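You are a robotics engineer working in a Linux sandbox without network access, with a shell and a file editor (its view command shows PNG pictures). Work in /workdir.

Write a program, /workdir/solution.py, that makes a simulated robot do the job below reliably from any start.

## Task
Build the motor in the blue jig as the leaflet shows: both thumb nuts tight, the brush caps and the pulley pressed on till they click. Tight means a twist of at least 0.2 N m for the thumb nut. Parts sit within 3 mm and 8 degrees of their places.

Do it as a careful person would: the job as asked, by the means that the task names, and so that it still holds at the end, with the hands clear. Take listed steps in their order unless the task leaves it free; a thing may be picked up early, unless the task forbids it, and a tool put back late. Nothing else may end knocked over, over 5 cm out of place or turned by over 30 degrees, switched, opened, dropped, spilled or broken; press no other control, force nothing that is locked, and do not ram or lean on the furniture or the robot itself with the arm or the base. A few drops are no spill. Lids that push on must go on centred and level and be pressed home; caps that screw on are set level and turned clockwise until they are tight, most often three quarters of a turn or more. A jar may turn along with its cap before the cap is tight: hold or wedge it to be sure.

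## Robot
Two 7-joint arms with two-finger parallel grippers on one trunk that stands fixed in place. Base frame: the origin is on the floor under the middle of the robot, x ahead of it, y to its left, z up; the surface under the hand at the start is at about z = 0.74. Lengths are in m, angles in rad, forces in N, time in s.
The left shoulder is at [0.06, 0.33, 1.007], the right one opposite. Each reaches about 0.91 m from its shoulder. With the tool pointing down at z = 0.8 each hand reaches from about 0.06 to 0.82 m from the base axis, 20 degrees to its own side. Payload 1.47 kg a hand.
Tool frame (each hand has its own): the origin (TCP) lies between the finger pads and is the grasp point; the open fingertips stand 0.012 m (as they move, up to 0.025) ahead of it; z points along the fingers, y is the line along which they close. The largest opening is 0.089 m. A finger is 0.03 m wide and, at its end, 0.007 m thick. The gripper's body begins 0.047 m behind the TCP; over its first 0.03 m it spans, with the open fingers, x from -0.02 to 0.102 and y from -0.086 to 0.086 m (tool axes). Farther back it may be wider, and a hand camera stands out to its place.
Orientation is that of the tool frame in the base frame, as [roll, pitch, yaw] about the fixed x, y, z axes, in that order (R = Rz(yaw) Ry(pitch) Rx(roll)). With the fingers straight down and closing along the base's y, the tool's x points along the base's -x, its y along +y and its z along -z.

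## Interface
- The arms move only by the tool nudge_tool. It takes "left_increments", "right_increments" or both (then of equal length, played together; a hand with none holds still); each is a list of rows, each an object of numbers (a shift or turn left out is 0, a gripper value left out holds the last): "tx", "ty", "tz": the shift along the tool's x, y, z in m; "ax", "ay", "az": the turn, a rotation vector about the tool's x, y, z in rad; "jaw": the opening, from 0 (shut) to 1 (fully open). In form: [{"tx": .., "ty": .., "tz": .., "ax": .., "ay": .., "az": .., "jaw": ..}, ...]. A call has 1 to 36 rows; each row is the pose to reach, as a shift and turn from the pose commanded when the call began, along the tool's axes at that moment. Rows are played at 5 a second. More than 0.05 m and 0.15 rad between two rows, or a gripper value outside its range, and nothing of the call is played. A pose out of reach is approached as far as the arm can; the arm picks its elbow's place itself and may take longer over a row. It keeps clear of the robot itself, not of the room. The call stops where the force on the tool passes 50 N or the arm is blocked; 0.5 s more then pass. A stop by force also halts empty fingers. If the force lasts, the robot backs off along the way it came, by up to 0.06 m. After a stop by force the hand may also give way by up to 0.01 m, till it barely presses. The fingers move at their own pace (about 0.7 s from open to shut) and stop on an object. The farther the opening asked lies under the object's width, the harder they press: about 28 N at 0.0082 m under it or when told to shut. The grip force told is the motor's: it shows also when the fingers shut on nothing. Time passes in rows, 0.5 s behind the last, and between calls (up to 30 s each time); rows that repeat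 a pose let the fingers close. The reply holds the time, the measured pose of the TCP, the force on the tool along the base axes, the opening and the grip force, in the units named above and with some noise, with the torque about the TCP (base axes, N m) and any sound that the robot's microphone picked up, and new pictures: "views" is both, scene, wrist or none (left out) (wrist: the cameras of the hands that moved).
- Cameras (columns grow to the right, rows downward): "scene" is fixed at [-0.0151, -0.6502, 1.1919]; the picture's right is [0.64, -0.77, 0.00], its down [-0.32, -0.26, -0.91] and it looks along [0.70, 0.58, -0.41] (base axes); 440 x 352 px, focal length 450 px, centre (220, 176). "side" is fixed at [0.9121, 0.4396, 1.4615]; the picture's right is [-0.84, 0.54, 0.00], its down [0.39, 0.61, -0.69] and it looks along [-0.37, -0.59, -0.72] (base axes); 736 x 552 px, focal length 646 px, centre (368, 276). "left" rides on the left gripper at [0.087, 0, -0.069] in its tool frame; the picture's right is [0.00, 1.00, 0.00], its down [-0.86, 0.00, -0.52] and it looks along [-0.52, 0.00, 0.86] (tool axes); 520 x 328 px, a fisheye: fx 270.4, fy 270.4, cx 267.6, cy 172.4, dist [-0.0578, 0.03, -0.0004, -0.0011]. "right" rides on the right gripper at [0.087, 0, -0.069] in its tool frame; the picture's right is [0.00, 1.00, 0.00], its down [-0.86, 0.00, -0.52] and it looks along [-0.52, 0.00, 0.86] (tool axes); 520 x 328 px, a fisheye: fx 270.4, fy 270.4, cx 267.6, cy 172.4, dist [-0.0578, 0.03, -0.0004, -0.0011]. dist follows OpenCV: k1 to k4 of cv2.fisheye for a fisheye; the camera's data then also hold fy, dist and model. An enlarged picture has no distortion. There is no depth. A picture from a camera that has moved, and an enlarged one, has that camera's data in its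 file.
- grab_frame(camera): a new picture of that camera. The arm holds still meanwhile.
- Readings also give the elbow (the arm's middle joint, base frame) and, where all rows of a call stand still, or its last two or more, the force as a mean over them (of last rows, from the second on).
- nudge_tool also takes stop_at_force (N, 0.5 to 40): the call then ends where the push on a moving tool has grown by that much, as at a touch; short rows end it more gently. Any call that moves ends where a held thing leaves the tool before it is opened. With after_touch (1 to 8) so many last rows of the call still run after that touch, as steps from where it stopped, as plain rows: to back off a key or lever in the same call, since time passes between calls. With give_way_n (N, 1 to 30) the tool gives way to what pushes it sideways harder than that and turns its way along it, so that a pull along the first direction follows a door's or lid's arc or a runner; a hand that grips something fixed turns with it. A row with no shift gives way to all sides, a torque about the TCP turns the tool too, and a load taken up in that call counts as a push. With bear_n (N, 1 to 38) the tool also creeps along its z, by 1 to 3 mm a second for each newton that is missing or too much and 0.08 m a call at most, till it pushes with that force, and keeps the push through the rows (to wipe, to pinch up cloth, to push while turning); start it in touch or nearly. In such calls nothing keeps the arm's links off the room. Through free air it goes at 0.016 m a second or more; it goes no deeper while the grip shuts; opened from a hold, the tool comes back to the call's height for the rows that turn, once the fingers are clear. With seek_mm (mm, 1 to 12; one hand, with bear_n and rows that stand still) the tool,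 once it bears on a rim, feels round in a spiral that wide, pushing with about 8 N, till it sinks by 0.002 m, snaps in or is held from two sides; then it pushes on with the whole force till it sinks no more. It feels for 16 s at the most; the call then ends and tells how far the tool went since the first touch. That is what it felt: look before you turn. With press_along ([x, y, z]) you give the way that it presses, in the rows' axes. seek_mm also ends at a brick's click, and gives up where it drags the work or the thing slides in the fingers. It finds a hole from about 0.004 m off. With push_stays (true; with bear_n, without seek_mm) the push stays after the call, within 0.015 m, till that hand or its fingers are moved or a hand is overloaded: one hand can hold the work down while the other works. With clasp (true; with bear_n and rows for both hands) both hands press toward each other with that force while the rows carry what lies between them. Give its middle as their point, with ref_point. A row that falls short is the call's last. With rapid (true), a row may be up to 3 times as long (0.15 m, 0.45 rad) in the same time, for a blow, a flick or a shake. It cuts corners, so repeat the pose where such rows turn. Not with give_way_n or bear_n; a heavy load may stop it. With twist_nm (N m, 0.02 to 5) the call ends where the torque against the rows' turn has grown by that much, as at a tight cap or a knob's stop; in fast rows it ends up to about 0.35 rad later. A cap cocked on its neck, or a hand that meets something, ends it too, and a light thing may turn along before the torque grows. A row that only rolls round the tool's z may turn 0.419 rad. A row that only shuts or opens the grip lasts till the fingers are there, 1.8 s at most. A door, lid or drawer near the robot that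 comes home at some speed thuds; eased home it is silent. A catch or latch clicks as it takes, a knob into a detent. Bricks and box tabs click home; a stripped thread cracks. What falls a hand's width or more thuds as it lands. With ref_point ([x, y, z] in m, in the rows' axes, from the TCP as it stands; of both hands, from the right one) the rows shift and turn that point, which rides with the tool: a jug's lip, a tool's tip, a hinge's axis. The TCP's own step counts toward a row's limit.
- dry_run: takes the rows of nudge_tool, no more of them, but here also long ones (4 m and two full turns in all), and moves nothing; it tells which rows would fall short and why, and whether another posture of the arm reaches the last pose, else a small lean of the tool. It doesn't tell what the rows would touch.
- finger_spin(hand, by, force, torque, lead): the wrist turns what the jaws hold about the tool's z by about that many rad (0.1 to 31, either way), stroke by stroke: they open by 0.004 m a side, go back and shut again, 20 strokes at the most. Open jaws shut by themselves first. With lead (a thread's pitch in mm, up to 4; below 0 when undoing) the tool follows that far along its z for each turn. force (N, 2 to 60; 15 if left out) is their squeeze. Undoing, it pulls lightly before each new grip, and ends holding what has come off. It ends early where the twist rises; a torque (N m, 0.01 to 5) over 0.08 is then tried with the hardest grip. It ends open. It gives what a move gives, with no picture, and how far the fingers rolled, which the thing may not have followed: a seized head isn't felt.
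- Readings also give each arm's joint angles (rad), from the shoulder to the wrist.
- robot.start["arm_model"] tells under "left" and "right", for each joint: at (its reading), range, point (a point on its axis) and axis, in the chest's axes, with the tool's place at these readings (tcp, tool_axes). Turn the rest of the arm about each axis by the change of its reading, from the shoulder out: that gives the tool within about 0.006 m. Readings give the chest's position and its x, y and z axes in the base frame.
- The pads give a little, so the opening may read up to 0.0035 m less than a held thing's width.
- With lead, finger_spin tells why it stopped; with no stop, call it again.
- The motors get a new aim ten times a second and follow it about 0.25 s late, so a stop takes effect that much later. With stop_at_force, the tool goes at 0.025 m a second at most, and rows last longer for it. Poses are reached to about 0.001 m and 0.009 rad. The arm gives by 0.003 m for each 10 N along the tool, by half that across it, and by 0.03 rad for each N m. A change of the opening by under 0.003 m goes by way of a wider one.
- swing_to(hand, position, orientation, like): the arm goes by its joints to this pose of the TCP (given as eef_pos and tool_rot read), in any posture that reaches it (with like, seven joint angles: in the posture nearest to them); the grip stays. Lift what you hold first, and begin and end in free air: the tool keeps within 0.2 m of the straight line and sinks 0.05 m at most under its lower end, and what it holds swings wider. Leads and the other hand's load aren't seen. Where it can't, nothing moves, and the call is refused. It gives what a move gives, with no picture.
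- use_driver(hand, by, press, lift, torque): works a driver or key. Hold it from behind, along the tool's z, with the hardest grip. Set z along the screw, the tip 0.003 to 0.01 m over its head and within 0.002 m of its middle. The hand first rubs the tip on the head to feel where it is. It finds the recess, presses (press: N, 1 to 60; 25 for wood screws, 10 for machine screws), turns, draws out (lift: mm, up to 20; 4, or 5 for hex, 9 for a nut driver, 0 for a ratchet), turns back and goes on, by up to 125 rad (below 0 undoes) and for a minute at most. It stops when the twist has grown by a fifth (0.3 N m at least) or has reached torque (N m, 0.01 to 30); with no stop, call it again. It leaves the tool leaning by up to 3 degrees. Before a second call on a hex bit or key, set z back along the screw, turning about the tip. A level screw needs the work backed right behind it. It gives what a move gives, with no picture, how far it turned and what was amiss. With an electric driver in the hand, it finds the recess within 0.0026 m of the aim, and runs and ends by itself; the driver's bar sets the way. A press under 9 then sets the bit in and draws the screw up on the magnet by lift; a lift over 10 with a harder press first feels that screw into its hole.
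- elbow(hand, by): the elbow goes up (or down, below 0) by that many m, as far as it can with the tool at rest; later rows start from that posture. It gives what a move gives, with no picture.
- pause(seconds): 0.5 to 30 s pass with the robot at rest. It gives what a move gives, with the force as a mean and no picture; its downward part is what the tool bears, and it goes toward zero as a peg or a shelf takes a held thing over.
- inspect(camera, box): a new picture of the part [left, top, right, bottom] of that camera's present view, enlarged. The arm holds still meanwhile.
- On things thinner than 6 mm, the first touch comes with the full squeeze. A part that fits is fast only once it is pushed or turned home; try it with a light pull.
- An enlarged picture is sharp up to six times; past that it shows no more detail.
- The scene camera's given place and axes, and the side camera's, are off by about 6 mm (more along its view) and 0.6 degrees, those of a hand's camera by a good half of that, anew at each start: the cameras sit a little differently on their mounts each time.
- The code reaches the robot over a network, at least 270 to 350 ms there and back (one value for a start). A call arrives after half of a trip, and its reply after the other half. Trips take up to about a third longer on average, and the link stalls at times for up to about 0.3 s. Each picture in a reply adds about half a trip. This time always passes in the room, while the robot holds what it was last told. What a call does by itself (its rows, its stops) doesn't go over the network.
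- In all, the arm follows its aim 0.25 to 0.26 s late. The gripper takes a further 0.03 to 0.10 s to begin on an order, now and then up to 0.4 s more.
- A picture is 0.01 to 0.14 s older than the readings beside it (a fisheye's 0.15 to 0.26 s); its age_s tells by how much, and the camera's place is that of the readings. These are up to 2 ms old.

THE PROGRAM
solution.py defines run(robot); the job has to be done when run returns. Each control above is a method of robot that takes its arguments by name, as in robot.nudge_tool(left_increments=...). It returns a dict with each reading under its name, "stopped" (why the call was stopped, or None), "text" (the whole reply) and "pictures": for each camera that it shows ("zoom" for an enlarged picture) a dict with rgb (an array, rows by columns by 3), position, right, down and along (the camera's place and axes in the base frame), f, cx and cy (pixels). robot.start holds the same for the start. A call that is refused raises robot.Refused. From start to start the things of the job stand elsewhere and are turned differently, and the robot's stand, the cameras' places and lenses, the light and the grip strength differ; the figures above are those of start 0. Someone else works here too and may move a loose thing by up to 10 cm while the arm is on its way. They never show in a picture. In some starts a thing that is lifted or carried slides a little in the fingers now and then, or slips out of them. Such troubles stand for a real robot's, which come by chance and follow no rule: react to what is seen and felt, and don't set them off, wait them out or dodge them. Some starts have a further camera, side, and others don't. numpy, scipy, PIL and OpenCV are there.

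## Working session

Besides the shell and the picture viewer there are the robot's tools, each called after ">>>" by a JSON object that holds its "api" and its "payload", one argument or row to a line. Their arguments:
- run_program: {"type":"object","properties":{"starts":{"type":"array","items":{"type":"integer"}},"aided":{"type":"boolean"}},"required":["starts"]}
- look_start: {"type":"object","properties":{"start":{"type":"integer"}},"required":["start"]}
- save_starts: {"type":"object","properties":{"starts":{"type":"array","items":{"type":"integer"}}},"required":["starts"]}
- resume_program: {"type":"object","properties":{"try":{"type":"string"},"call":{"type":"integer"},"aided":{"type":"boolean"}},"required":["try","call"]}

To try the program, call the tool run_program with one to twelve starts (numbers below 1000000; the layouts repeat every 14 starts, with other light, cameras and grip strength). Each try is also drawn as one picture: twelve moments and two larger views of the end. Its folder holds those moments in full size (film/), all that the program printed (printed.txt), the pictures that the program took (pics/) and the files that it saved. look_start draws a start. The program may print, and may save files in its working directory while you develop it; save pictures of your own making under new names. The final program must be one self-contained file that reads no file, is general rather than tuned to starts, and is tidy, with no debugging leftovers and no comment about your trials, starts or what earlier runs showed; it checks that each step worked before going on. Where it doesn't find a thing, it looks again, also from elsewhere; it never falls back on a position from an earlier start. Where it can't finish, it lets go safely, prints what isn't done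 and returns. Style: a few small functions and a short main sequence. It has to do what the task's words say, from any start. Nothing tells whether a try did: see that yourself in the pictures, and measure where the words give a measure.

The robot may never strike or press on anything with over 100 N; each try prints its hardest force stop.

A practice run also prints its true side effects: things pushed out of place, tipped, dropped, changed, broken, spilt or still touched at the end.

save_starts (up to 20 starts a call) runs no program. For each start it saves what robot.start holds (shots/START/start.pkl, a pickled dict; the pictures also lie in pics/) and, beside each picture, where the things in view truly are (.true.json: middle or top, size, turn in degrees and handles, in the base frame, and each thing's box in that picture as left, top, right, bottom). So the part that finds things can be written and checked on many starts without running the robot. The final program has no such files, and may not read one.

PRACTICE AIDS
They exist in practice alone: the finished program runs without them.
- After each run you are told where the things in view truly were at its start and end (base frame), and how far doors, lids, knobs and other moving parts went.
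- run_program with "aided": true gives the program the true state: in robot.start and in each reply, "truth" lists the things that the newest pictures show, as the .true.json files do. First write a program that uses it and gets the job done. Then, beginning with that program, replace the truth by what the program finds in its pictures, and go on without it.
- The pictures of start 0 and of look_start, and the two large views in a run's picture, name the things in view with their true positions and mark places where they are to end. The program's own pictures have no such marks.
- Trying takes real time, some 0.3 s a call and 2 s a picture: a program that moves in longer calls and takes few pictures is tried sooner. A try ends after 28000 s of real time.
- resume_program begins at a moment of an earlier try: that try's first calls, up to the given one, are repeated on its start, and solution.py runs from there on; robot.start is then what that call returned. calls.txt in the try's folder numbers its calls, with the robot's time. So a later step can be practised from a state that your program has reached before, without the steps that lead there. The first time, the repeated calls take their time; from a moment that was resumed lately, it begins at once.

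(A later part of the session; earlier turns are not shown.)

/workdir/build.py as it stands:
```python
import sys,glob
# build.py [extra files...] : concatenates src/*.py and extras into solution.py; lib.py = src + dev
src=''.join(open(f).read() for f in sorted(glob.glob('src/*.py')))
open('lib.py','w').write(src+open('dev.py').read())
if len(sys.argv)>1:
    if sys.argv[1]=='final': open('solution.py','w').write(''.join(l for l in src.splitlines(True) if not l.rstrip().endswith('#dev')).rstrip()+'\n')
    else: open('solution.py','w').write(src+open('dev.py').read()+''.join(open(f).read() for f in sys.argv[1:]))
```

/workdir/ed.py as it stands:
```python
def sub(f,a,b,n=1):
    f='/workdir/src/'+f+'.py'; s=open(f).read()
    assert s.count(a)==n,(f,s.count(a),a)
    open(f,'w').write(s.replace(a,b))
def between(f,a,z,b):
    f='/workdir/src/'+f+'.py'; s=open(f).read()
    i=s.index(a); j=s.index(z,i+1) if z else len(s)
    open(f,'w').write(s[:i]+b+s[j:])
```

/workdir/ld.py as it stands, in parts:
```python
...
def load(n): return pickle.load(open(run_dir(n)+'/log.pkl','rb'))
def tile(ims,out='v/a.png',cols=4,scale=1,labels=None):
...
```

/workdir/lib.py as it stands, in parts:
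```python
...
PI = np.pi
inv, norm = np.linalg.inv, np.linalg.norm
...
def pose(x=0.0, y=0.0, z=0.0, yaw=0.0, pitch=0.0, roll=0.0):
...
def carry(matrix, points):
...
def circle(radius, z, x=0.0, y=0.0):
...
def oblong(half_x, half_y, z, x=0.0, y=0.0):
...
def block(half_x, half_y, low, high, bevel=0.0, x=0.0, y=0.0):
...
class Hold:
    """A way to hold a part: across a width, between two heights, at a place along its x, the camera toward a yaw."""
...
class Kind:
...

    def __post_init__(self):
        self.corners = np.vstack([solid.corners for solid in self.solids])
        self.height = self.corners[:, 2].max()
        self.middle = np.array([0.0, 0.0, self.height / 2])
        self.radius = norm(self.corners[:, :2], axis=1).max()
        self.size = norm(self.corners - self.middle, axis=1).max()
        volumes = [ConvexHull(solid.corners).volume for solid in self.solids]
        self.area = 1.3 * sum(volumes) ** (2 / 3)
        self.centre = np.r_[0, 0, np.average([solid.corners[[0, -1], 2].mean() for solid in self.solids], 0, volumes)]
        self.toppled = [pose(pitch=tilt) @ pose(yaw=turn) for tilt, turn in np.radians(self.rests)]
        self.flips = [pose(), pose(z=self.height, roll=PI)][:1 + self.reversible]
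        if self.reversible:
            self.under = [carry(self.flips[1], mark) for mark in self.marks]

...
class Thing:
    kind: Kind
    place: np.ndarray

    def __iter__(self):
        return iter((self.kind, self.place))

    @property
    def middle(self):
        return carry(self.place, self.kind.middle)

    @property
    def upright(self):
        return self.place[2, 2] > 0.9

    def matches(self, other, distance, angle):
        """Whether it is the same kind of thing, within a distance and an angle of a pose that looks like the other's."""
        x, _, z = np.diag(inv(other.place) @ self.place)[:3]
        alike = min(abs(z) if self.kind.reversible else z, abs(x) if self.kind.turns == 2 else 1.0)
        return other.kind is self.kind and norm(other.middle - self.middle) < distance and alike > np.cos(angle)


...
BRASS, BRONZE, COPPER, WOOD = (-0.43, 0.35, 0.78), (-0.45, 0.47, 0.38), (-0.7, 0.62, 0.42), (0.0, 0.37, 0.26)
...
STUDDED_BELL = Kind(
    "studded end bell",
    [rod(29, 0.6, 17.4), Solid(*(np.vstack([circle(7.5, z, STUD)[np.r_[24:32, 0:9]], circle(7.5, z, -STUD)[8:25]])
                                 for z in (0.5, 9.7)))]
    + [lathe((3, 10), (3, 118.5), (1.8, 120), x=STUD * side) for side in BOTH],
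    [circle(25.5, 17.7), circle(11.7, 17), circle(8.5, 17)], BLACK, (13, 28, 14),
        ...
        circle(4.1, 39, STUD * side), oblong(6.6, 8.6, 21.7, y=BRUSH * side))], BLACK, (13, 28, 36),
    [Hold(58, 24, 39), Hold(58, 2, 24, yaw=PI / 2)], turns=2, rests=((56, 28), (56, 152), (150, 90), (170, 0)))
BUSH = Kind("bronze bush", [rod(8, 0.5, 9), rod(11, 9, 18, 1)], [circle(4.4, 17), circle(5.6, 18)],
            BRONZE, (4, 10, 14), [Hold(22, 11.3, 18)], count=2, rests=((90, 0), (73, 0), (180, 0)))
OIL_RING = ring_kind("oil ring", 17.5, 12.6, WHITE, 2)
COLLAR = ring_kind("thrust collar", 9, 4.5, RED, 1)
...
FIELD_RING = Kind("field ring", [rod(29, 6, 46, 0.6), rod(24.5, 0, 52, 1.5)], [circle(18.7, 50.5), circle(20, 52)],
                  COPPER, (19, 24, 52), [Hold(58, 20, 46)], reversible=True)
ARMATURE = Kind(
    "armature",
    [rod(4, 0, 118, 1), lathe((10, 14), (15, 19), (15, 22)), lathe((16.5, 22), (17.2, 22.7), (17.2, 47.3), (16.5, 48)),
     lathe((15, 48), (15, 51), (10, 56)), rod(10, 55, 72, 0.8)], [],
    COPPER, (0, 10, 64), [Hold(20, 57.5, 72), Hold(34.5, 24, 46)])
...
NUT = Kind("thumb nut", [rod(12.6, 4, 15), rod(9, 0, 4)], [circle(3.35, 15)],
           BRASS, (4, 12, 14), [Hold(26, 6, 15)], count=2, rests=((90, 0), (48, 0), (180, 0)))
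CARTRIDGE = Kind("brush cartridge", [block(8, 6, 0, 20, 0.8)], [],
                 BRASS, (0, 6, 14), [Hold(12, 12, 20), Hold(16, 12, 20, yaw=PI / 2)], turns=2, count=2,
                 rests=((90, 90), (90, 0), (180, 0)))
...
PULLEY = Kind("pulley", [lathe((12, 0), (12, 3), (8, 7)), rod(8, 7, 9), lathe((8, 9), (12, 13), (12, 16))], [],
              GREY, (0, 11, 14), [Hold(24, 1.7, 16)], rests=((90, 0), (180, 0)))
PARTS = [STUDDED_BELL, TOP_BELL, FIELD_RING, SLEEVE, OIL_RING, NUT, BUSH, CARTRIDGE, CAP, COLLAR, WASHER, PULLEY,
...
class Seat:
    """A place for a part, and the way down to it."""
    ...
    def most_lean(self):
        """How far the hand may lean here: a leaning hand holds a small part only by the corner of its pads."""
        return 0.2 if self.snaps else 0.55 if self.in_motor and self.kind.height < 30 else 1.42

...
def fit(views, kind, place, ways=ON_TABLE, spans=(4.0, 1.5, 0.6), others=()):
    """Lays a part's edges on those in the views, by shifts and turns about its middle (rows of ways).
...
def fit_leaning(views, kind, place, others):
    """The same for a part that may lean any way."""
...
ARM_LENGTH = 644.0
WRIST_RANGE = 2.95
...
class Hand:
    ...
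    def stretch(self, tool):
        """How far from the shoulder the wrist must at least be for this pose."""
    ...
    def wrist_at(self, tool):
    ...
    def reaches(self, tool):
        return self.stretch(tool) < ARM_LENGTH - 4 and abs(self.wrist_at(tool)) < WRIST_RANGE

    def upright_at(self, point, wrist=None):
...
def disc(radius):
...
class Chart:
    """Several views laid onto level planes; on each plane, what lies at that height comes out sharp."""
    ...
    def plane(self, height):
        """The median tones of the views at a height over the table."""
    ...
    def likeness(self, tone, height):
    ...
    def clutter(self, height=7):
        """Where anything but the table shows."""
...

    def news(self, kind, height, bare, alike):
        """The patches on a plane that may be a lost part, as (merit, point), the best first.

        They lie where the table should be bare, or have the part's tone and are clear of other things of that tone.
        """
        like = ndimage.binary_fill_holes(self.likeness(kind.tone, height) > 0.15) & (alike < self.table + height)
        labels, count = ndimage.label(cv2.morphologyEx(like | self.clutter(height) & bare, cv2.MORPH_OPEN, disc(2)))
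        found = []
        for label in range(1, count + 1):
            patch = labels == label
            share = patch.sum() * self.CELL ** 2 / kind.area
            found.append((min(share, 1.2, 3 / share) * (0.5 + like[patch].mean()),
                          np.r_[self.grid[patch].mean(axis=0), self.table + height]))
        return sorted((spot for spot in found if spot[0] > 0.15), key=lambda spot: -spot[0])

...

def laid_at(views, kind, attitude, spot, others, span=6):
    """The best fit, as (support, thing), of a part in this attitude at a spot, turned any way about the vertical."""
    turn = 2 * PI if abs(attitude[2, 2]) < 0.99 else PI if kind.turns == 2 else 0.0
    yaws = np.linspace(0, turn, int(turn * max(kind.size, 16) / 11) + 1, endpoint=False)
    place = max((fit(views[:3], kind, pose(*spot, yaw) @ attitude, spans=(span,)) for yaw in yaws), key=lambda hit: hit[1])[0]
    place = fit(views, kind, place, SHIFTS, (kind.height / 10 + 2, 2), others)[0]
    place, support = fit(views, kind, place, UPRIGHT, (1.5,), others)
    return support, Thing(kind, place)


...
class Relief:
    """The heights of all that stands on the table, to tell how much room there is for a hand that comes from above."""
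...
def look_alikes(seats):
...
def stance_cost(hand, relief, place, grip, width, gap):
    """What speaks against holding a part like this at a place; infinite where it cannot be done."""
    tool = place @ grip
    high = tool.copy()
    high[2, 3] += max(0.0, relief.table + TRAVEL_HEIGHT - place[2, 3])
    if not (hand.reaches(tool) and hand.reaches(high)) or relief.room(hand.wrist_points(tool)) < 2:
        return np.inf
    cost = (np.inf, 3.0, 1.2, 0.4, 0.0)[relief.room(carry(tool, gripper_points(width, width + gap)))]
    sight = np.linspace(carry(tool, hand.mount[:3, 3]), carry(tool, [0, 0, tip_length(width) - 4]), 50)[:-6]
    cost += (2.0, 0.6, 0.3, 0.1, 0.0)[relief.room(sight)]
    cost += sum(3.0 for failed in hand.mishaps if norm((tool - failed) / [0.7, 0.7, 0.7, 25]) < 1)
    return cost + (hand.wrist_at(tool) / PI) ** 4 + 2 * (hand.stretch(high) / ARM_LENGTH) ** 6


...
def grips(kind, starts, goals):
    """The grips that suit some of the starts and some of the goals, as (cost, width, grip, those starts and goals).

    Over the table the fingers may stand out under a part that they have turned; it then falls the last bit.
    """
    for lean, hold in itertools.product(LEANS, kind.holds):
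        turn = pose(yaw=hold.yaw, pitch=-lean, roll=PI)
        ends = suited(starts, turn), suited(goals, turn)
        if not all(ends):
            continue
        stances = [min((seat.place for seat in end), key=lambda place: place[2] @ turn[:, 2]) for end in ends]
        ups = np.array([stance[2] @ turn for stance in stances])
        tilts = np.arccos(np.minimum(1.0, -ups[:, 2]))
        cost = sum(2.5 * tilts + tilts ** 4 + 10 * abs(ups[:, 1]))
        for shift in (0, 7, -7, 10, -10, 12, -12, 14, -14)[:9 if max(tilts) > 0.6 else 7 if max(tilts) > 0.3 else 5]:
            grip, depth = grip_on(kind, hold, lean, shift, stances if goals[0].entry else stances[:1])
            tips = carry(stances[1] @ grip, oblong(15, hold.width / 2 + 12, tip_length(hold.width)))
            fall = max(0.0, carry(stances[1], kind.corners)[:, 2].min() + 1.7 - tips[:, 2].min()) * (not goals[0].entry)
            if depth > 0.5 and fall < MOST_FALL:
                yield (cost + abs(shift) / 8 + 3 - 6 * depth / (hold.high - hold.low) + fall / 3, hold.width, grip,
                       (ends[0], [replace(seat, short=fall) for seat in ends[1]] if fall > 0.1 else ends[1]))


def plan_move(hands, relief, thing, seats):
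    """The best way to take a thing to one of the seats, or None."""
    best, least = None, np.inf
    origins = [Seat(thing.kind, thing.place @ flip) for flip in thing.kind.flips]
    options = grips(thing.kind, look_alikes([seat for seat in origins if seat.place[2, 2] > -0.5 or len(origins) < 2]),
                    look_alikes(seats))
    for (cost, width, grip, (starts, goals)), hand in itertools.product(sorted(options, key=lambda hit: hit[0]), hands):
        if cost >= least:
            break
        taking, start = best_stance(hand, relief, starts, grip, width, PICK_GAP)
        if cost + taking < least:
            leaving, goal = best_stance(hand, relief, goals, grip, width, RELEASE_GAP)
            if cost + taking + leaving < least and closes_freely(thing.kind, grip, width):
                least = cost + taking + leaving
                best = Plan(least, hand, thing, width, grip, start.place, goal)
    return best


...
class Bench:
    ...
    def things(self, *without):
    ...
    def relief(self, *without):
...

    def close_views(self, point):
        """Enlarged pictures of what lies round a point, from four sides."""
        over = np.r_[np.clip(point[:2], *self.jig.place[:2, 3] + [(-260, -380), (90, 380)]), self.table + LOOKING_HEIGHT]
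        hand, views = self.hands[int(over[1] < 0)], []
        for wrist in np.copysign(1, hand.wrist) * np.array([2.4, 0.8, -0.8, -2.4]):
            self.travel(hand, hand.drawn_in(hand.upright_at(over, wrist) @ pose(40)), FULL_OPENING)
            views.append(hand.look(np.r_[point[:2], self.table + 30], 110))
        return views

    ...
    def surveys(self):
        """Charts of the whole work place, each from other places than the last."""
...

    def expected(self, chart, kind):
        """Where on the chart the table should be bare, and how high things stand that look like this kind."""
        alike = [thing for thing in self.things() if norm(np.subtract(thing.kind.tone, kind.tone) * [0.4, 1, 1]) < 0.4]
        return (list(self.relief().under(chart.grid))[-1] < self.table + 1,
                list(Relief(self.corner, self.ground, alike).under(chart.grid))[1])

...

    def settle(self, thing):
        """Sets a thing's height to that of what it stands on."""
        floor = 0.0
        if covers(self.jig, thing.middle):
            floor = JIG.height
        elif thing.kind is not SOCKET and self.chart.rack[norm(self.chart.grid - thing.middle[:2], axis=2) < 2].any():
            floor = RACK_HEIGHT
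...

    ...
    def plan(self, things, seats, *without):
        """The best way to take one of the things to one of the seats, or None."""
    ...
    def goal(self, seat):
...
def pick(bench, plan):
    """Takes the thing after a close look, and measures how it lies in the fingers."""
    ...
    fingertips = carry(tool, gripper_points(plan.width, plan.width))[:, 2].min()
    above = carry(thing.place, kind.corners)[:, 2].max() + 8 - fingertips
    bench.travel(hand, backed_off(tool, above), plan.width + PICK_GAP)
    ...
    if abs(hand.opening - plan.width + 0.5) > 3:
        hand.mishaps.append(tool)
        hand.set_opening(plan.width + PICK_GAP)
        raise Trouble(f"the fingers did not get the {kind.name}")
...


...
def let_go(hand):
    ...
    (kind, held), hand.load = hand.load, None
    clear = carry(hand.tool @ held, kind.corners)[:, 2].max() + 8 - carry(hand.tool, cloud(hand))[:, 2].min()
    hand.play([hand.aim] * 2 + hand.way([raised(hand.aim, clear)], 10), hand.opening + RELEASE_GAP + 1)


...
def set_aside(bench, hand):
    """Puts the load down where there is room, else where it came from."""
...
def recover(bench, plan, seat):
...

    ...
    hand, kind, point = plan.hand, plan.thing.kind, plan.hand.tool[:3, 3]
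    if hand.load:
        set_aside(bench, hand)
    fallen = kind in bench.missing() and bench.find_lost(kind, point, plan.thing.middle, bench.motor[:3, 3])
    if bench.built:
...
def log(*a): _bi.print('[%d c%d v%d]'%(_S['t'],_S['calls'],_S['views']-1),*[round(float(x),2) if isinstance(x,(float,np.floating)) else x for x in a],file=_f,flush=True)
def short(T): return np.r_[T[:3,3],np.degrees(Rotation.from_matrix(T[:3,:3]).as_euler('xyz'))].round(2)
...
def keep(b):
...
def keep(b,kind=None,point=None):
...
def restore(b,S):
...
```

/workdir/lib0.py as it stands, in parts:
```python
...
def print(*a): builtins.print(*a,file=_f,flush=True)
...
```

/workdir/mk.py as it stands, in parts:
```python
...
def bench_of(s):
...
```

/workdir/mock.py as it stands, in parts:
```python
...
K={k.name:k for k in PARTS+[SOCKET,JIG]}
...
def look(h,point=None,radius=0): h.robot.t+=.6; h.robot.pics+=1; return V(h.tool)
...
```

View /workdir/v/a.png

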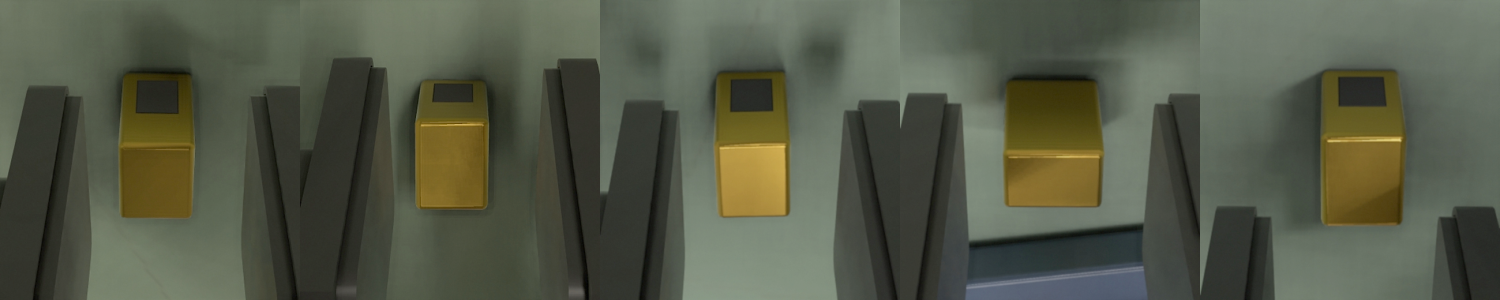

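```bash
cd /workdir && cat > t.py <<'E'
from ed import *
sub('b_parts','[block(8, 6, 0, 20, 0.8)], [],\n                 BRASS','[block(8, 6, 0, 20, 0.8), block(8.1, 3.9, 2.5, 11.5)], [],\n                 BRASS')
sub('b_parts','''count=2,
           rests=((90, 90), (90, 0), (180, 0)))''','''count=2,
           under=[oblong(8.5, 6.5, 0.5)], rests=((90, 90), (90, 0), (180, 0)))''')
sub('b_parts','[Hold(24, 1.7, 16)], rests','[Hold(24, 1.7, 16)], under=[circle(4.3, 0)], rests')
sub('b_parts','[Hold(26, 6, 15)], count=2, rests','[Hold(26, 6, 15)], count=2,\n           under=[circle(3.35, 0)], rests')
sub('b_parts','[Hold(22, 11.3, 18)], count=2, rests','[Hold(22, 11.3, 18)], count=2,\n            under=[circle(4.4, 0.5)], rests')
sub('b_parts','yaw=PI / 2)], turns=2, rests=((56','yaw=PI / 2)], turns=2,\n    under=[circle(25.5, 0.6)], rests=((56')
sub('b_parts','''        """How far the hand may lean here: a leaning hand holds a small part only by the corner of its pads."""
        return 0.2 if self.snaps else 0.55 if self.in_motor and self.kind.height < 30 else 1.42''','''        """How far the hand may lean here: in a leaning hand a part turns easily."""
        return 0.2 if self.snaps else 0.55 if self.in_motor and self.kind is not ARMATURE else 1.42''')
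sub('d_hand','''        return self.stretch(tool) < ARM_LENGTH - 4 and abs(self.wrist_at(tool)) < WRIST_RANGE
''','''        off_trunk = carry(tool, [0, 0, -247])[0] > 200
        return off_trunk and self.stretch(tool) < ARM_LENGTH - 4 and abs(self.wrist_at(tool)) < WRIST_RANGE
''')
sub('f_plan','''2 * (hand.stretch(high) / ARM_LENGTH) ** 6
''','''2 * (hand.stretch(high) / ARM_LENGTH) ** 6 + (220 / hand.stretch(tool)) ** 4
''')
between('e_find','    def news(','def laid_at','''    def news(self, kind, known, alike, highest=140):
        """The patches that may be a lost part, as (merit, point), the best first.

        Given are the heights of all that is known, and of what has about the part's tone. A patch lies where the table
        should be bare, or has the part's tone and rests on something that has not.
        """
        found = []
        for height in range(8, highest, 6):
            like = ndimage.binary_fill_holes(self.likeness(kind.tone, height) > 0.15)
            like &= (alike < self.table + height) & (self.table + height < known + kind.size + 8)
            new = self.clutter(height) & (known < self.table + 1) & (height < kind.size)
            labels, count = ndimage.label(cv2.morphologyEx(like | new, cv2.MORPH_OPEN, disc(2)))
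            for patch in (labels == label for label in range(1, count + 1)):
                share = patch.sum() * self.CELL ** 2 / kind.area
                found.append((min(share, 4 / share) * (0.5 + like[patch].mean()),
                              np.r_[self.grid[patch].mean(axis=0), self.table + height]))
        best = []
        for merit, spot in sorted(found, key=lambda hit: -hit[0]):
            if merit > 0.2 and all(norm((spot - other)[:2]) > kind.size for _, other in best):
                best.append((merit, spot))
        return best


def how_it_lies(views, kind, spot, floors, others):
    """The best guess, as (support, thing), for a part near a spot that may lie any way up, and lean on other things."""
    guesses = []
    for attitude in map(kind.resting, [pose()] + kind.toppled):
        centre = carry(attitude, kind.centre)
        for z in [floors[0] + centre[2]] + [spot[2]] * bool(floors[1] > floors[0] + 1):
            guesses.append(laid_at(views, kind, pose(*-centre) @ attitude, (*spot[:2], z), others, kind.size / 6 + 4))
            log('   guess', kind.name, guesses[-1][0], short(guesses[-1][1].place))  #dev
    found = [(0.0, None)]
    for _, guess in sorted(guesses, key=lambda hit: -hit[0])[:3]:
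        place, support = fit_leaning(views, *guess, others)
        # The outline of many a part is the same upside down; only its bore or its carbon tells.
        for place, support in (place, support), fit(views, kind, place @ kind.flip, np.eye(6), (1.2, 0.6), others):
            log('   lean', kind.name, support, short(place))  #dev
            thing = Thing(kind, place)
            if thing.lowest > floors[0] - 2.5 and not any(thing.matches(other, 5, PI) for other in others):
                found.append((support - 0.02 * place[2, 2], thing))
    return max(found, key=lambda hit: hit[0])


''')
sub('b_parts','''        self.flips = [pose(), pose(z=self.height, roll=PI)][:1 + self.reversible]
''','''        self.flip = pose(z=self.height, roll=PI)
''')
sub('b_parts','self.flips[1]','self.flip')
sub('b_parts','''    @property
    def upright(self):''','''    @property
    def lowest(self):
        return carry(self.place, self.kind.corners)[:, 2].min()

    @property
    def highest(self):
        return carry(self.place, self.kind.corners)[:, 2].max()

    @property
    def upright(self):''')
sub('b_parts','''    def __iter__(self):
''','''    def __post_init__(self):
        if self.kind.reversible and self.place[2, 2] < -0.5 and self.place[2, 3] > 0:
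            self.place = self.place @ self.kind.flip

    def __iter__(self):
''')
sub('b_parts','''    def __post_init__(self):
        if self.kind.reversible and self.place[2, 2] < -0.5 and self.place[2, 3] > 0:
            self.place = self.place @ self.kind.flip

''','')
sub('e_find','''            thing = Thing(kind, place)
            if thing.lowest''','''            thing = Thing(kind, place @ kind.flip if kind.reversible and place[2, 2] < 0 else place)
            if thing.lowest''')
between('f_plan','    origins = [Seat','    for (cost, width','''    origins = [Seat(*thing)]
    if thing.kind.reversible and not thing.upright:
        origins.append(Seat(thing.kind, thing.place @ thing.kind.flip))
    options = [option for origin in origins for option in grips(thing.kind, look_alikes([origin]), look_alikes(seats))]
''')
sub('f_plan','carry(stances[1], kind.corners)[:, 2].min()','Thing(kind, stances[1]).lowest')
sub('h_work','carry(thing.place, kind.corners)[:, 2].max()','thing.highest')
sub('h_work','carry(hand.tool @ held, kind.corners)[:, 2].max()','Thing(kind, hand.tool @ held).highest')
sub('g_bench','def close_views(self, point):','def close_views(self, point, radius):')
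sub('g_bench','hand.look(np.r_[point[:2], self.table + 30], 110)','hand.look(point, radius)')
between('g_bench','    def expected','    def settle','''    def news(self, chart, kind, **limits):
        alike = [thing for thing in self.things() if norm(np.subtract(thing.kind.tone, kind.tone) * [0.4, 1, 1]) < 0.4]
        return chart.news(kind, list(self.relief().under(chart.grid))[-1],
                          list(Relief(self.corner, self.ground, alike).under(chart.grid))[1], **limits)

    def likely_spots(self, kind, points):
        """Where something shows that may be a lost part: round one of these points, or else anywhere."""
        for index, point in enumerate(points):
            if all(norm(point - earlier) > 60 for earlier in points[:index]):
                chart = Chart(self.close_views(np.r_[point, self.table + 30], 140), self.table, point - 130, point + 130)
                keep(self, kind, point)  #dev
                yield from (spot for _, spot in self.news(chart, kind)[:2])
        for chart in self.surveys():
            spots = sorted(self.news(chart, kind, highest=15), key=lambda hit: -hit[0] / (300 + norm(hit[1][:2] - points[0])))
            log('  news', [(round(m, 2), p[:2].round().tolist()) for m, p in spots[:5]])  #dev
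            yield from (spot for _, spot in spots[:3])

    def find_lost(self, kind, *points):
        """Looks for a part that has fallen or was moved, till it is seen well. Returns it, or None."""
        best = 0.45, None
        for spot in self.likely_spots(kind, [point[:2] for point in points]):
            views = self.close_views(spot, kind.size + 25)
            others = [other for other in self.things() if norm(other.middle - spot) < 140]
            floors = self.table, list(self.relief().under(spot + circle(kind.radius / 2, 0)))[-1].max()
            keep(self, kind, spot)  #dev
            best = max(best, how_it_lies(views, kind, spot, floors, others), key=lambda hit: hit[0])
            log('  lost', spot.round(), best[0], best[1] and short(best[1].place))  #dev
            if best[0] > 0.55:
                break
        return best[1]

''')
sub('h_work','''        hand.mishaps.append(tool)
''','')
sub('h_work','''    if hand.load:
        set_aside(bench, hand)
    fallen =''','''    if hand.load or not hand.origin:
        hand.mishaps.append((plan.goal.place if hand.load else plan.start) @ plan.grip)
    if hand.load:
        set_aside(bench, hand)
    fallen =''')
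E
python3 t.py; python3 build.py; cat > ex.py <<'E'
# offline: redo the recorded searches of a run
from mock import *
def exams(d):
    V=views(d)
    for f in sorted(glob.glob(d+'/exam*.pkl'),key=lambda f:int(re.search(r'exam(\d+)',f)[1])):
        S=pickle.load(open(f,'rb')); b=bench_of(0); restore(b,S); yield b,K[S['kind']],S['point'],V[S['view']-4:S['view']],S['view']
def lies(b,kind,spot,W):
    others=[o for o in b.things() if norm(o.middle-spot)<140]; floors=b.table,list(b.relief().under(spot+circle(kind.radius/2,0)))[-1].max()
    return how_it_lies(W,kind,spot,floors,others)
tilt=lambda P:round(np.degrees(np.arccos(np.clip(P[2,2],-1,1))))
if __name__=='__main__':
  for d in sys.argv[1:]:
    for b,kind,p,W,n in exams('runs/'+d):
        L=[]; lib.log=lambda *a: L.append(round(float(a[2]),2)) if 'lean' in a[0] else None; t=time.time()
        if d.startswith('018') or len(p)==2:
            N=b.news(Chart(W,b.table,p[:2]-130,p[:2]+130),kind); print(n,kind.name,'news',[(round(float(m),2),q.round().tolist()) for m,q in N],round(time.time()-t)); p=N[0][1] if d.startswith('018') and N else None
        if p is not None:
            s,th=lies(b,kind,p,W); print(n,'   lies',round(s,2),th and (th.middle.round(),tilt(th.place),th.place[:2,2].round(2)),L,round(time.time()-t),flush=True)
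E
export OMP_NUM_THREADS=1; python3 ex.py 018_start37 018_start40 > o1 2>&1 & python3 ex.py 018_start38 018_start17 > o2 2>&1; wait; cat o1 o2
```

```text
43 studded end bell news [(2.19, [261.0, 503.0, 820.0]), (1.74, [406.0, 451.0, 766.0]), (1.11, [475.0, 536.0, 814.0]), (0.69, [252.0, 396.0, 802.0]), (0.22, [492.0, 408.0, 784.0])] 0
43    lies 0.0 None [0.17, 0.12, 0.13, 0.15, 0.14, 0.14] 13
53 bronze bush news [(1.05, [466.0, 117.0, 748.0]), (0.27, [482.0, 30.0, 748.0])] 0
53    lies 0.8 (array([466., 116., 750.]), 72, array([0.47, 0.83])) [0.8, 0.56, 0.55, 0.47, 0.54, 0.43] 11
43 brush cap news [(1.09, [472.0, -130.0, 748.0])] 0
43    lies 0.96 (array([ 471., -130.,  748.]), 180, array([ 0., -0.])) [0.92, 0.8, 0.81, 0.94, 0.63, 0.64] 12
43 thumb nut news [(1.42, [399.0, -54.0, 754.0])] 0
43    lies 0.61 (array([400., -55., 752.]), 92, array([-0.46,  0.89])) [0.61, 0.52, 0.5, 0.42, 0.47, 0.4] 10
50 field ring news [(0.98, [259.0, -236.0, 772.0]), (0.46, [363.0, -238.0, 772.0])] 0
50    lies 0.0 None [0.2, 0.2, 0.23, 0.24] 5
43 pulley news [(1.66, [421.0, 94.0, 754.0]), (0.73, [401.0, 111.0, 778.0]), (0.69, [531.0, 321.0, 796.0])] 0
43    lies 0.56 (array([423.,  98., 748.]), 175, array([-0.06, -0.07])) [0.47, 0.0, 0.54, 0.0, 0.54, 0.61] 3
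50 stud sleeve news [(2.51, [375.0, 262.0, 748.0]), (0.96, [494.0, 348.0, 778.0]), (0.57, [247.0, 199.0, 778.0]), (0.48, [432.0, 143.0, 778.0]), (0.35, [494.0, 144.0, 772.0])] 0
50    lies 0.95 (array([375., 262., 747.]), 90, array([0., 1.])) [0.95, 0.94, 0.28, 0.29] 10
```

```bash
cd /workdir && cat > t.py <<'E'
from ex import *
ims=[]
for d in ('018_start17','018_start38','018_start37'):
  for b,kind,p,W,n in exams('runs/'+d):
    if kind in (PULLEY,FIELD_RING,STUDDED_BELL):
        ch=Chart(W,b.table,p[:2]-130,p[:2]+130); T=ch.plane(14)
        ims+=[cv2.resize(u8(W[0].rgb),(130,130),interpolation=3),u8(128+T[...,0]*150),u8(norm(T[...,1:],axis=2)*1280),u8(norm(T*[.2,1,1],axis=2)*1280),u8(255*(norm(T*[.2,1,1],axis=2)>.07))]
tile(ims,cols=5,scale=2)
E
OMP_NUM_THREADS=1 python3 t.py | head -4
```

```text
(no output)
```

View /workdir/v/a.png

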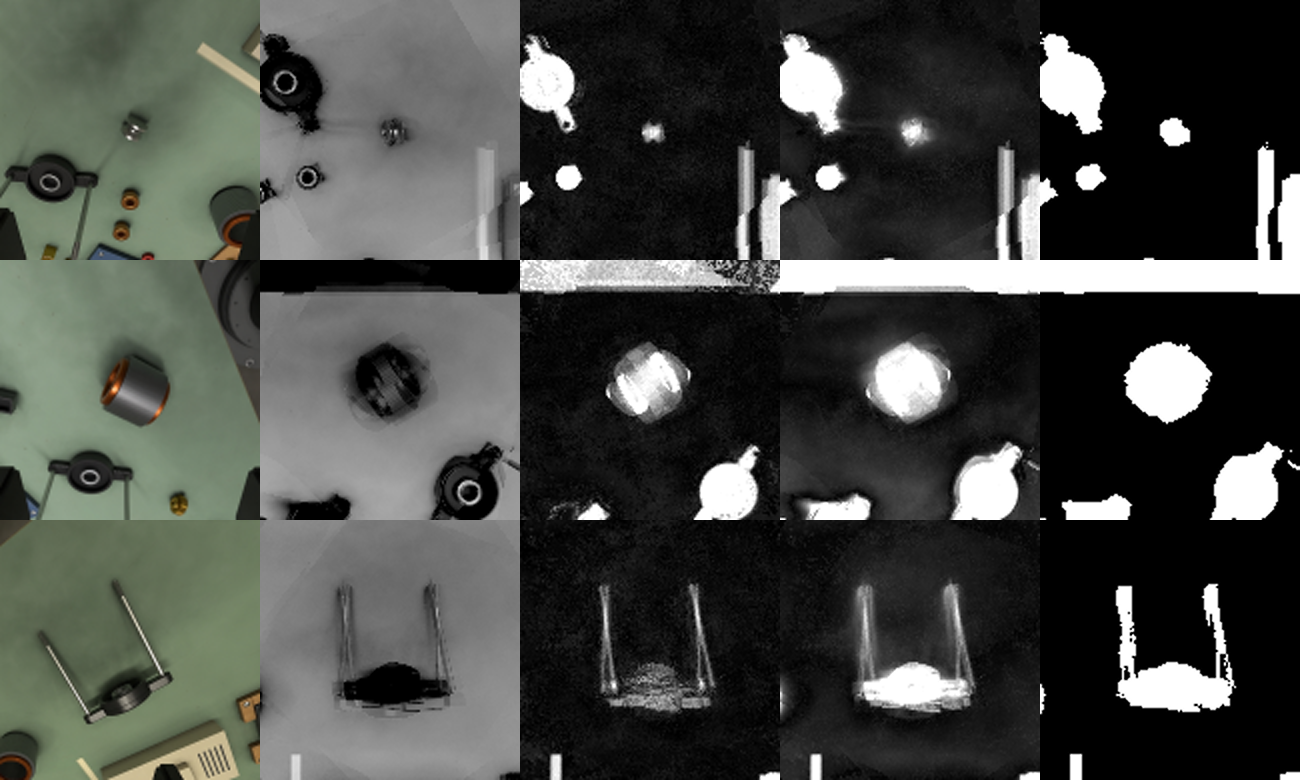

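```bash
cd /workdir && ls && wc -l src/*.py && cat src/a_geom.py src/b_parts.py
```

```text
build.py
cal0.py
cals.pkl
calt.py
dev.py
ed.py
ex.py
ld.py
lg.sh
lib.py
lib0.py
m0.pkl
meas.py
mk.py
mock.py
mont.py
mount0.pkl
o1
o2
pics
plant.py
rect.py
runs
seats.py
shots
solution.py
src
src_012
src_017
src_old
start0
sv.py
t.py
tr.py
v
wl.py
x_drop.py
x_flip.py
x_mot.py
x_none.py
x_survey.py
  110 src/a_geom.py
  200 src/b_parts.py
  176 src/c_view.py
  197 src/d_hand.py
  207 src/e_find.py
  185 src/f_plan.py
  231 src/g_bench.py
  298 src/h_work.py
 1604 total
"""Builds the sewing machine motor in the blue jig.

Lengths are in mm, angles in rad, poses are 4 x 4 matrices in the robot's base frame.
A part's own frame has its origin in the middle of its foot and z pointing up.
"""
import itertools
import re
from dataclasses import dataclass, replace
from functools import cache, cached_property

import cv2
import numpy as np
from scipy import ndimage
from scipy.optimize import least_squares
from scipy.spatial import ConvexHull
from scipy.spatial.transform import Rotation

PI = np.pi
inv, norm = np.linalg.inv, np.linalg.norm


class Trouble(Exception):
    """A step did not work out."""


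# ---------------------------------------------------------------- geometry

def pose(x=0.0, y=0.0, z=0.0, yaw=0.0, pitch=0.0, roll=0.0):
    matrix = np.eye(4)
    matrix[:3, :3] = Rotation.from_euler("xyz", [roll, pitch, yaw]).as_matrix()
    matrix[:3, 3] = x, y, z
    return matrix


def twist(vector):
    """The pose of a shift and a rotation vector."""
    matrix = np.eye(4)
    matrix[:3, :3] = cv2.Rodrigues(np.array(vector[3:], float))[0]
    matrix[:3, 3] = vector[:3]
    return matrix


def untwist(matrix):
    return np.r_[matrix[:3, 3], Rotation.from_matrix(matrix[:3, :3]).as_rotvec()]


def carry(matrix, points):
    return np.asarray(points) @ matrix[:3, :3].T + matrix[:3, 3]


def raised(matrix, height):
    return pose(z=height) @ matrix


def wrap(angle):
    return (angle + PI) % (2 * PI) - PI


def bearing(vector):
    return np.arctan2(vector[1], vector[0])


def apart(a, b):
    """The level distance between two poses."""
    return norm(a[:2, 3] - b[:2, 3])


def circle(radius, z, x=0.0, y=0.0):
    angles = np.linspace(0, 2 * PI, 32 if radius > 7 else 16, endpoint=False)
    return np.c_[x + radius * np.cos(angles), y + radius * np.sin(angles), np.full(len(angles), z)]


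def oblong(half_x, half_y, z, x=0.0, y=0.0):
    return np.array([[x + a * half_x, y + b * half_y, z] for a, b in ((1, 1), (-1, 1), (-1, -1), (1, -1))])


class Solid:
    """A convex body, given by its level rims from the bottom up."""

    def __init__(self, *rims):
        self.rims = rims
        self.corners = np.vstack(rims)
        self.faces = np.unique(ConvexHull(self.corners).equations.round(5), axis=0)

    def hides(self, points, eye, slack=0.0):
        """Which of the points it hides from the eye (all in its own frame)."""
        rays = eye - points
        rays /= norm(rays, axis=1)[:, None]
        outside = points @ self.faces[:, :3].T + self.faces[:, 3] + 0.05
        slope = rays @ self.faces[:, :3].T + 1e-12
        enter = np.where(slope < 0, -outside / slope, 0).max(axis=1)
        leave = np.where(slope > 0, -outside / slope, np.inf).min(axis=1)
        return leave > np.maximum(enter, slack)


def lathe(*profile, x=0.0, y=0.0):
    return Solid(*(circle(radius, z, x, y) for radius, z in profile))


def rod(radius, low, high, bevel=0.0, x=0.0, y=0.0):
    if not bevel:
        return lathe((radius, low), (radius, high), x=x, y=y)
    return lathe((radius, low + bevel), (radius, high - bevel), (radius - bevel, high), x=x, y=y)


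def block(half_x, half_y, low, high, bevel=0.0, x=0.0, y=0.0):
    rims = [oblong(half_x, half_y, z, x, y) for z in (low + bevel, high - bevel)]
    return Solid(*rims, *([oblong(half_x - bevel, half_y - bevel, high, x, y)] if bevel else []))


# ---------------------------------------------------------------- the parts

@dataclass(frozen=True)
class Hold:
    """A way to hold a part: across a width, between two heights, at a place along its x, the camera toward a yaw."""
    width: float
    low: float
    high: float
    x: float = 0.0
    yaw: float = 0.0


@dataclass(eq=False)
class Kind:
    """The shape and look of a kind of part, and how it is gripped."""
    name: str
    solids: list
    marks: list                 # further edges that show from above, such as bores
    tone: tuple = ()            # its colour, as View.tones measures it
    patch: tuple = ()           # inner radius, outer radius and height of a ring that has this colour
    holds: tuple = ()
    turns: int = 24             # how many turns about its z look alike; 24 stands for a round part
    count: int = 1
    reversible: bool = False    # whether it is the same upside down
    under: tuple = ()           # further edges that show from below
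    rests: tuple = ((90, 0),)   # how it may lie after a fall: its tilt, and its turn about its own z, in degrees

    def __post_init__(self):
        self.corners = np.vstack([solid.corners for solid in self.solids])
        self.height = self.corners[:, 2].max()
        self.middle = np.array([0.0, 0.0, self.height / 2])
        self.radius = norm(self.corners[:, :2], axis=1).max()
        self.size = norm(self.corners - self.middle, axis=1).max()
        volumes = [ConvexHull(solid.corners).volume for solid in self.solids]
        self.area = 1.3 * sum(volumes) ** (2 / 3)
        self.centre = np.r_[0, 0, np.average([solid.corners[[0, -1], 2].mean() for solid in self.solids], 0, volumes)]
        self.toppled = [pose(pitch=tilt) @ pose(yaw=turn) for tilt, turn in np.radians(self.rests)]
        self.flip = pose(z=self.height, roll=PI)
        if self.reversible:
            self.under = [carry(self.flip, mark) for mark in self.marks]

    def resting(self, attitude):
        """The attitude, with the part's middle over the origin and its lowest point at z = 0."""
        lowest = min(0.0, carry(attitude, self.corners)[:, 2].min())
        return pose(*-carry(attitude, self.middle)[:2], -lowest) @ attitude


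@dataclass(eq=False)
class Thing:
    kind: Kind
    place: np.ndarray

    def __iter__(self):
        return iter((self.kind, self.place))

    @property
    def middle(self):
        return carry(self.place, self.kind.middle)

    @property
    def lowest(self):
        return carry(self.place, self.kind.corners)[:, 2].min()

    @property
    def highest(self):
        return carry(self.place, self.kind.corners)[:, 2].max()

    @property
    def upright(self):
        return self.place[2, 2] > 0.9

    def matches(self, other, distance, angle):
        """Whether it is the same kind of thing, within a distance and an angle of a pose that looks like the other's."""
        x, _, z = np.diag(inv(other.place) @ self.place)[:3]
        alike = min(abs(z) if self.kind.reversible else z, abs(x) if self.kind.turns == 2 else 1.0)
        return other.kind is self.kind and norm(other.middle - self.middle) < distance and alike > np.cos(angle)


STUD, BRUSH = 46.0, 40.5
BOTH = (-1, 1)
BLACK, WHITE, GREY = (-0.9, 0.14, -0.15), (0.43, 0.13, -0.1), (0.15, 0.14, -0.14)
RED, BLUE, NAVY, BROWN = (-0.3, 0.75, -0.03), (-0.1, -0.22, -0.44), (-0.2, -0.04, -0.38), (-0.66, 0.57, 0.12)
BRASS, BRONZE, COPPER, WOOD = (-0.43, 0.35, 0.78), (-0.45, 0.47, 0.38), (-0.7, 0.62, 0.42), (0.0, 0.37, 0.26)


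def ring_kind(name, radius, bore, tone, count):
    return Kind(name, [rod(radius, 0, 8, 0.8)], [circle(bore, 7.2), circle(bore + 0.8, 8)],
                tone, (bore + 0.5, radius - 0.5, 7), [Hold(2 * radius, 1.7, 8)], count=count, reversible=True)


JIG = Kind("jig", [block(65, 42, 0, 10, 0.9)],
           [circle(3.9, 10, 57 * a, 34 * b) for a in BOTH for b in BOTH], NAVY, (0, 70, 7), turns=2)
SOCKET = Kind("socket", [rod(19, 5, 24, 1)], [circle(4.6, 23), circle(5.6, 24)], WOOD, (6, 18, 20))
STUDDED_BELL = Kind(
    "studded end bell",
    [rod(29, 0.6, 17.4), Solid(*(np.vstack([circle(7.5, z, STUD)[np.r_[24:32, 0:9]], circle(7.5, z, -STUD)[8:25]])
                                 for z in (0.5, 9.7)))]
    + [lathe((3, 10), (3, 118.5), (1.8, 120), x=STUD * side) for side in BOTH],
    [circle(25.5, 17.7), circle(11.7, 17), circle(8.5, 17)], BLACK, (13, 28, 14),
    [Hold(6, low, low + 32, STUD * side, PI / 2) for low in (88, 24) for side in BOTH], turns=2,
    rests=((104, 90), (92, 68), (92, 112)))
TOP_BELL = Kind(
    "top end bell",
    [rod(29, 0, 39, 0.6), rod(12, 38, 49, 1)] + [solid for side in BOTH for solid in (
        rod(8, 31, 39, x=STUD * side), block(6.5, 7.5, 31, 39, x=34.5 * side),
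        block(9.3, 11.3, 6, 21.7, y=BRUSH * side))],
    [circle(8.5, 48)] + [mark for side in BOTH for mark in (
        circle(4.1, 39, STUD * side), oblong(6.6, 8.6, 21.7, y=BRUSH * side))], BLACK, (13, 28, 36),
    [Hold(58, 24, 39), Hold(58, 2, 24, yaw=PI / 2)], turns=2,
    under=[circle(25.5, 0.6)], rests=((56, 28), (56, 152), (150, 90), (170, 0)))
BUSH = Kind("bronze bush", [rod(8, 0.5, 9), rod(11, 9, 18, 1)], [circle(4.4, 17), circle(5.6, 18)],
            BRONZE, (4, 10, 14), [Hold(22, 11.3, 18)], count=2,
            under=[circle(4.4, 0.5)], rests=((90, 0), (73, 0), (180, 0)))
OIL_RING = ring_kind("oil ring", 17.5, 12.6, WHITE, 2)
COLLAR = ring_kind("thrust collar", 9, 4.5, RED, 1)
WASHER = ring_kind("thick washer", 9, 3.6, BLUE, 2)
FIELD_RING = Kind("field ring", [rod(29, 6, 46, 0.6), rod(24.5, 0, 52, 1.5)], [circle(18.7, 50.5), circle(20, 52)],
                  COPPER, (19, 24, 52), [Hold(58, 20, 46)], reversible=True)
ARMATURE = Kind(
    "armature",
    [rod(4, 0, 118, 1), lathe((10, 14), (15, 19), (15, 22)), lathe((16.5, 22), (17.2, 22.7), (17.2, 47.3), (16.5, 48)),
     lathe((15, 48), (15, 51), (10, 56)), rod(10, 55, 72, 0.8)], [],
    COPPER, (0, 10, 64), [Hold(20, 57.5, 72), Hold(34.5, 24, 46)])
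SLEEVE = Kind("stud sleeve", [rod(6.5, 0, 79, 0.8)], [circle(3.6, 78.2), circle(4.4, 79)],
              BRASS, (0, 6, 64), [Hold(13, 55, 79)], count=2, reversible=True)
NUT = Kind("thumb nut", [rod(12.6, 4, 15), rod(9, 0, 4)], [circle(3.35, 15)],
           BRASS, (4, 12, 14), [Hold(26, 6, 15)], count=2,
           under=[circle(3.35, 0)], rests=((90, 0), (48, 0), (180, 0)))
CARTRIDGE = Kind("brush cartridge", [block(8, 6, 0, 20, 0.8), block(8.1, 3.9, 2.5, 11.5)], [],
                 BRASS, (0, 6, 14), [Hold(12, 12, 20), Hold(16, 12, 20, yaw=PI / 2)], turns=2, count=2,
                 rests=((90, 90), (90, 0), (180, 0)))
CAP = Kind("brush cap", [block(11.3, 9.3, 0, 14, 0.8)], [],
           BROWN, (0, 9, 7), [Hold(18.6, 2, 14), Hold(22.6, 2, 14, yaw=PI / 2)], turns=2, count=2,
           under=[oblong(8.5, 6.5, 0.5)], rests=((90, 90), (90, 0), (180, 0)))
PULLEY = Kind("pulley", [lathe((12, 0), (12, 3), (8, 7)), rod(8, 7, 9), lathe((8, 9), (12, 13), (12, 16))], [],
              GREY, (0, 11, 14), [Hold(24, 1.7, 16)], under=[circle(4.3, 0)], rests=((90, 0), (180, 0)))
PARTS = [STUDDED_BELL, TOP_BELL, FIELD_RING, SLEEVE, OIL_RING, NUT, BUSH, CARTRIDGE, CAP, COLLAR, WASHER, PULLEY,
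         ARMATURE]

# The upper ends of what parts are slipped over or into, with the origin at the top.
STUD_TIP = Kind("stud", [lathe((3, -20), (3, -1.5), (1.8, 0))], [])
STUD_TIPS = Kind("studs", [lathe((3, 100), (3, 118.5), (1.8, 120), x=STUD * side) for side in BOTH], [], turns=2)
SHAFT_TIP = Kind("shaft", [rod(4, -20, 0, 1)], [])
BOX_TOP = Kind("brush box", [block(11.3, 9.3, -16, -0.3)], [oblong(8.6, 6.6, -0.3)])
CARTRIDGE_TOP = Kind("cartridge", [block(8, 6, -20, 0, 0.8)], [])
SOCKET_TOP = Kind("socket", [rod(19, -19, 0, 1)], [circle(4.6, -1), circle(5.6, 0)])


@dataclass(eq=False)
class Seat:
    """A place for a part, and the way down to it."""
    kind: Kind
    place: np.ndarray
    entry: float = 0.0      # how high over its place the part meets another one
    guide: Kind = None      # what it meets there
    short: float = 0.0      # the last bit of the way, over which it drops, is screwed or is pressed

    @property
    def in_motor(self):
        return self.entry > 0 and self.guide is not SOCKET_TOP

    @property
    def snaps(self):
        return self.in_motor and self.kind in (CAP, PULLEY)

    @property
    def most_lean(self):
        """How far the hand may lean here: in a leaning hand a part turns easily."""
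        return 0.2 if self.snaps else 0.55 if self.in_motor and self.kind is not ARMATURE else 1.42

    @cached_property
    def release(self):
        """Where the part is when the fingers let go."""
        return raised(self.place, self.short) if self.short and not self.snaps else self.place

    def filled(self, motor):
        """The part as it is once it has been put here; a nut then still has its thread to go."""
        return Thing(self.kind, motor @ (self.release if self.kind is NUT else self.place))


# The leaflet's steps, with the places in the frame of the motor.
LEAFLET = [
    Seat(STUDDED_BELL, pose(), 20),
    Seat(BUSH, pose(z=8), 10),
    Seat(OIL_RING, pose(z=10), 16, short=8),
    Seat(FIELD_RING, pose(z=12), 8),
    Seat(ARMATURE, pose(z=10), 38),
    Seat(COLLAR, pose(z=82), 46, SHAFT_TIP),
    *(Seat(SLEEVE, pose(STUD * side, 0, 10), 110, STUD_TIP) for side in BOTH),
    Seat(TOP_BELL, pose(z=58), 34),
    Seat(OIL_RING, pose(z=97), 10),
    Seat(BUSH, pose(z=97), 31, SHAFT_TIP),
    *(Seat(WASHER, pose(STUD * side, 0, 97), 23, STUD_TIP) for side in BOTH),
    *(Seat(NUT, pose(STUD * side, 0, 105), 15, STUD_TIP, short=6) for side in BOTH),
    *(Seat(CARTRIDGE, pose(0, BRUSH * side, 70, PI / 2), 10, BOX_TOP) for side in BOTH),
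    *(Seat(CAP, pose(0, BRUSH * side, 80, PI / 2), 10, CARTRIDGE_TOP, short=8) for side in BOTH),
    Seat(PULLEY, pose(z=118), 10, SHAFT_TIP, short=1.5),
]
```

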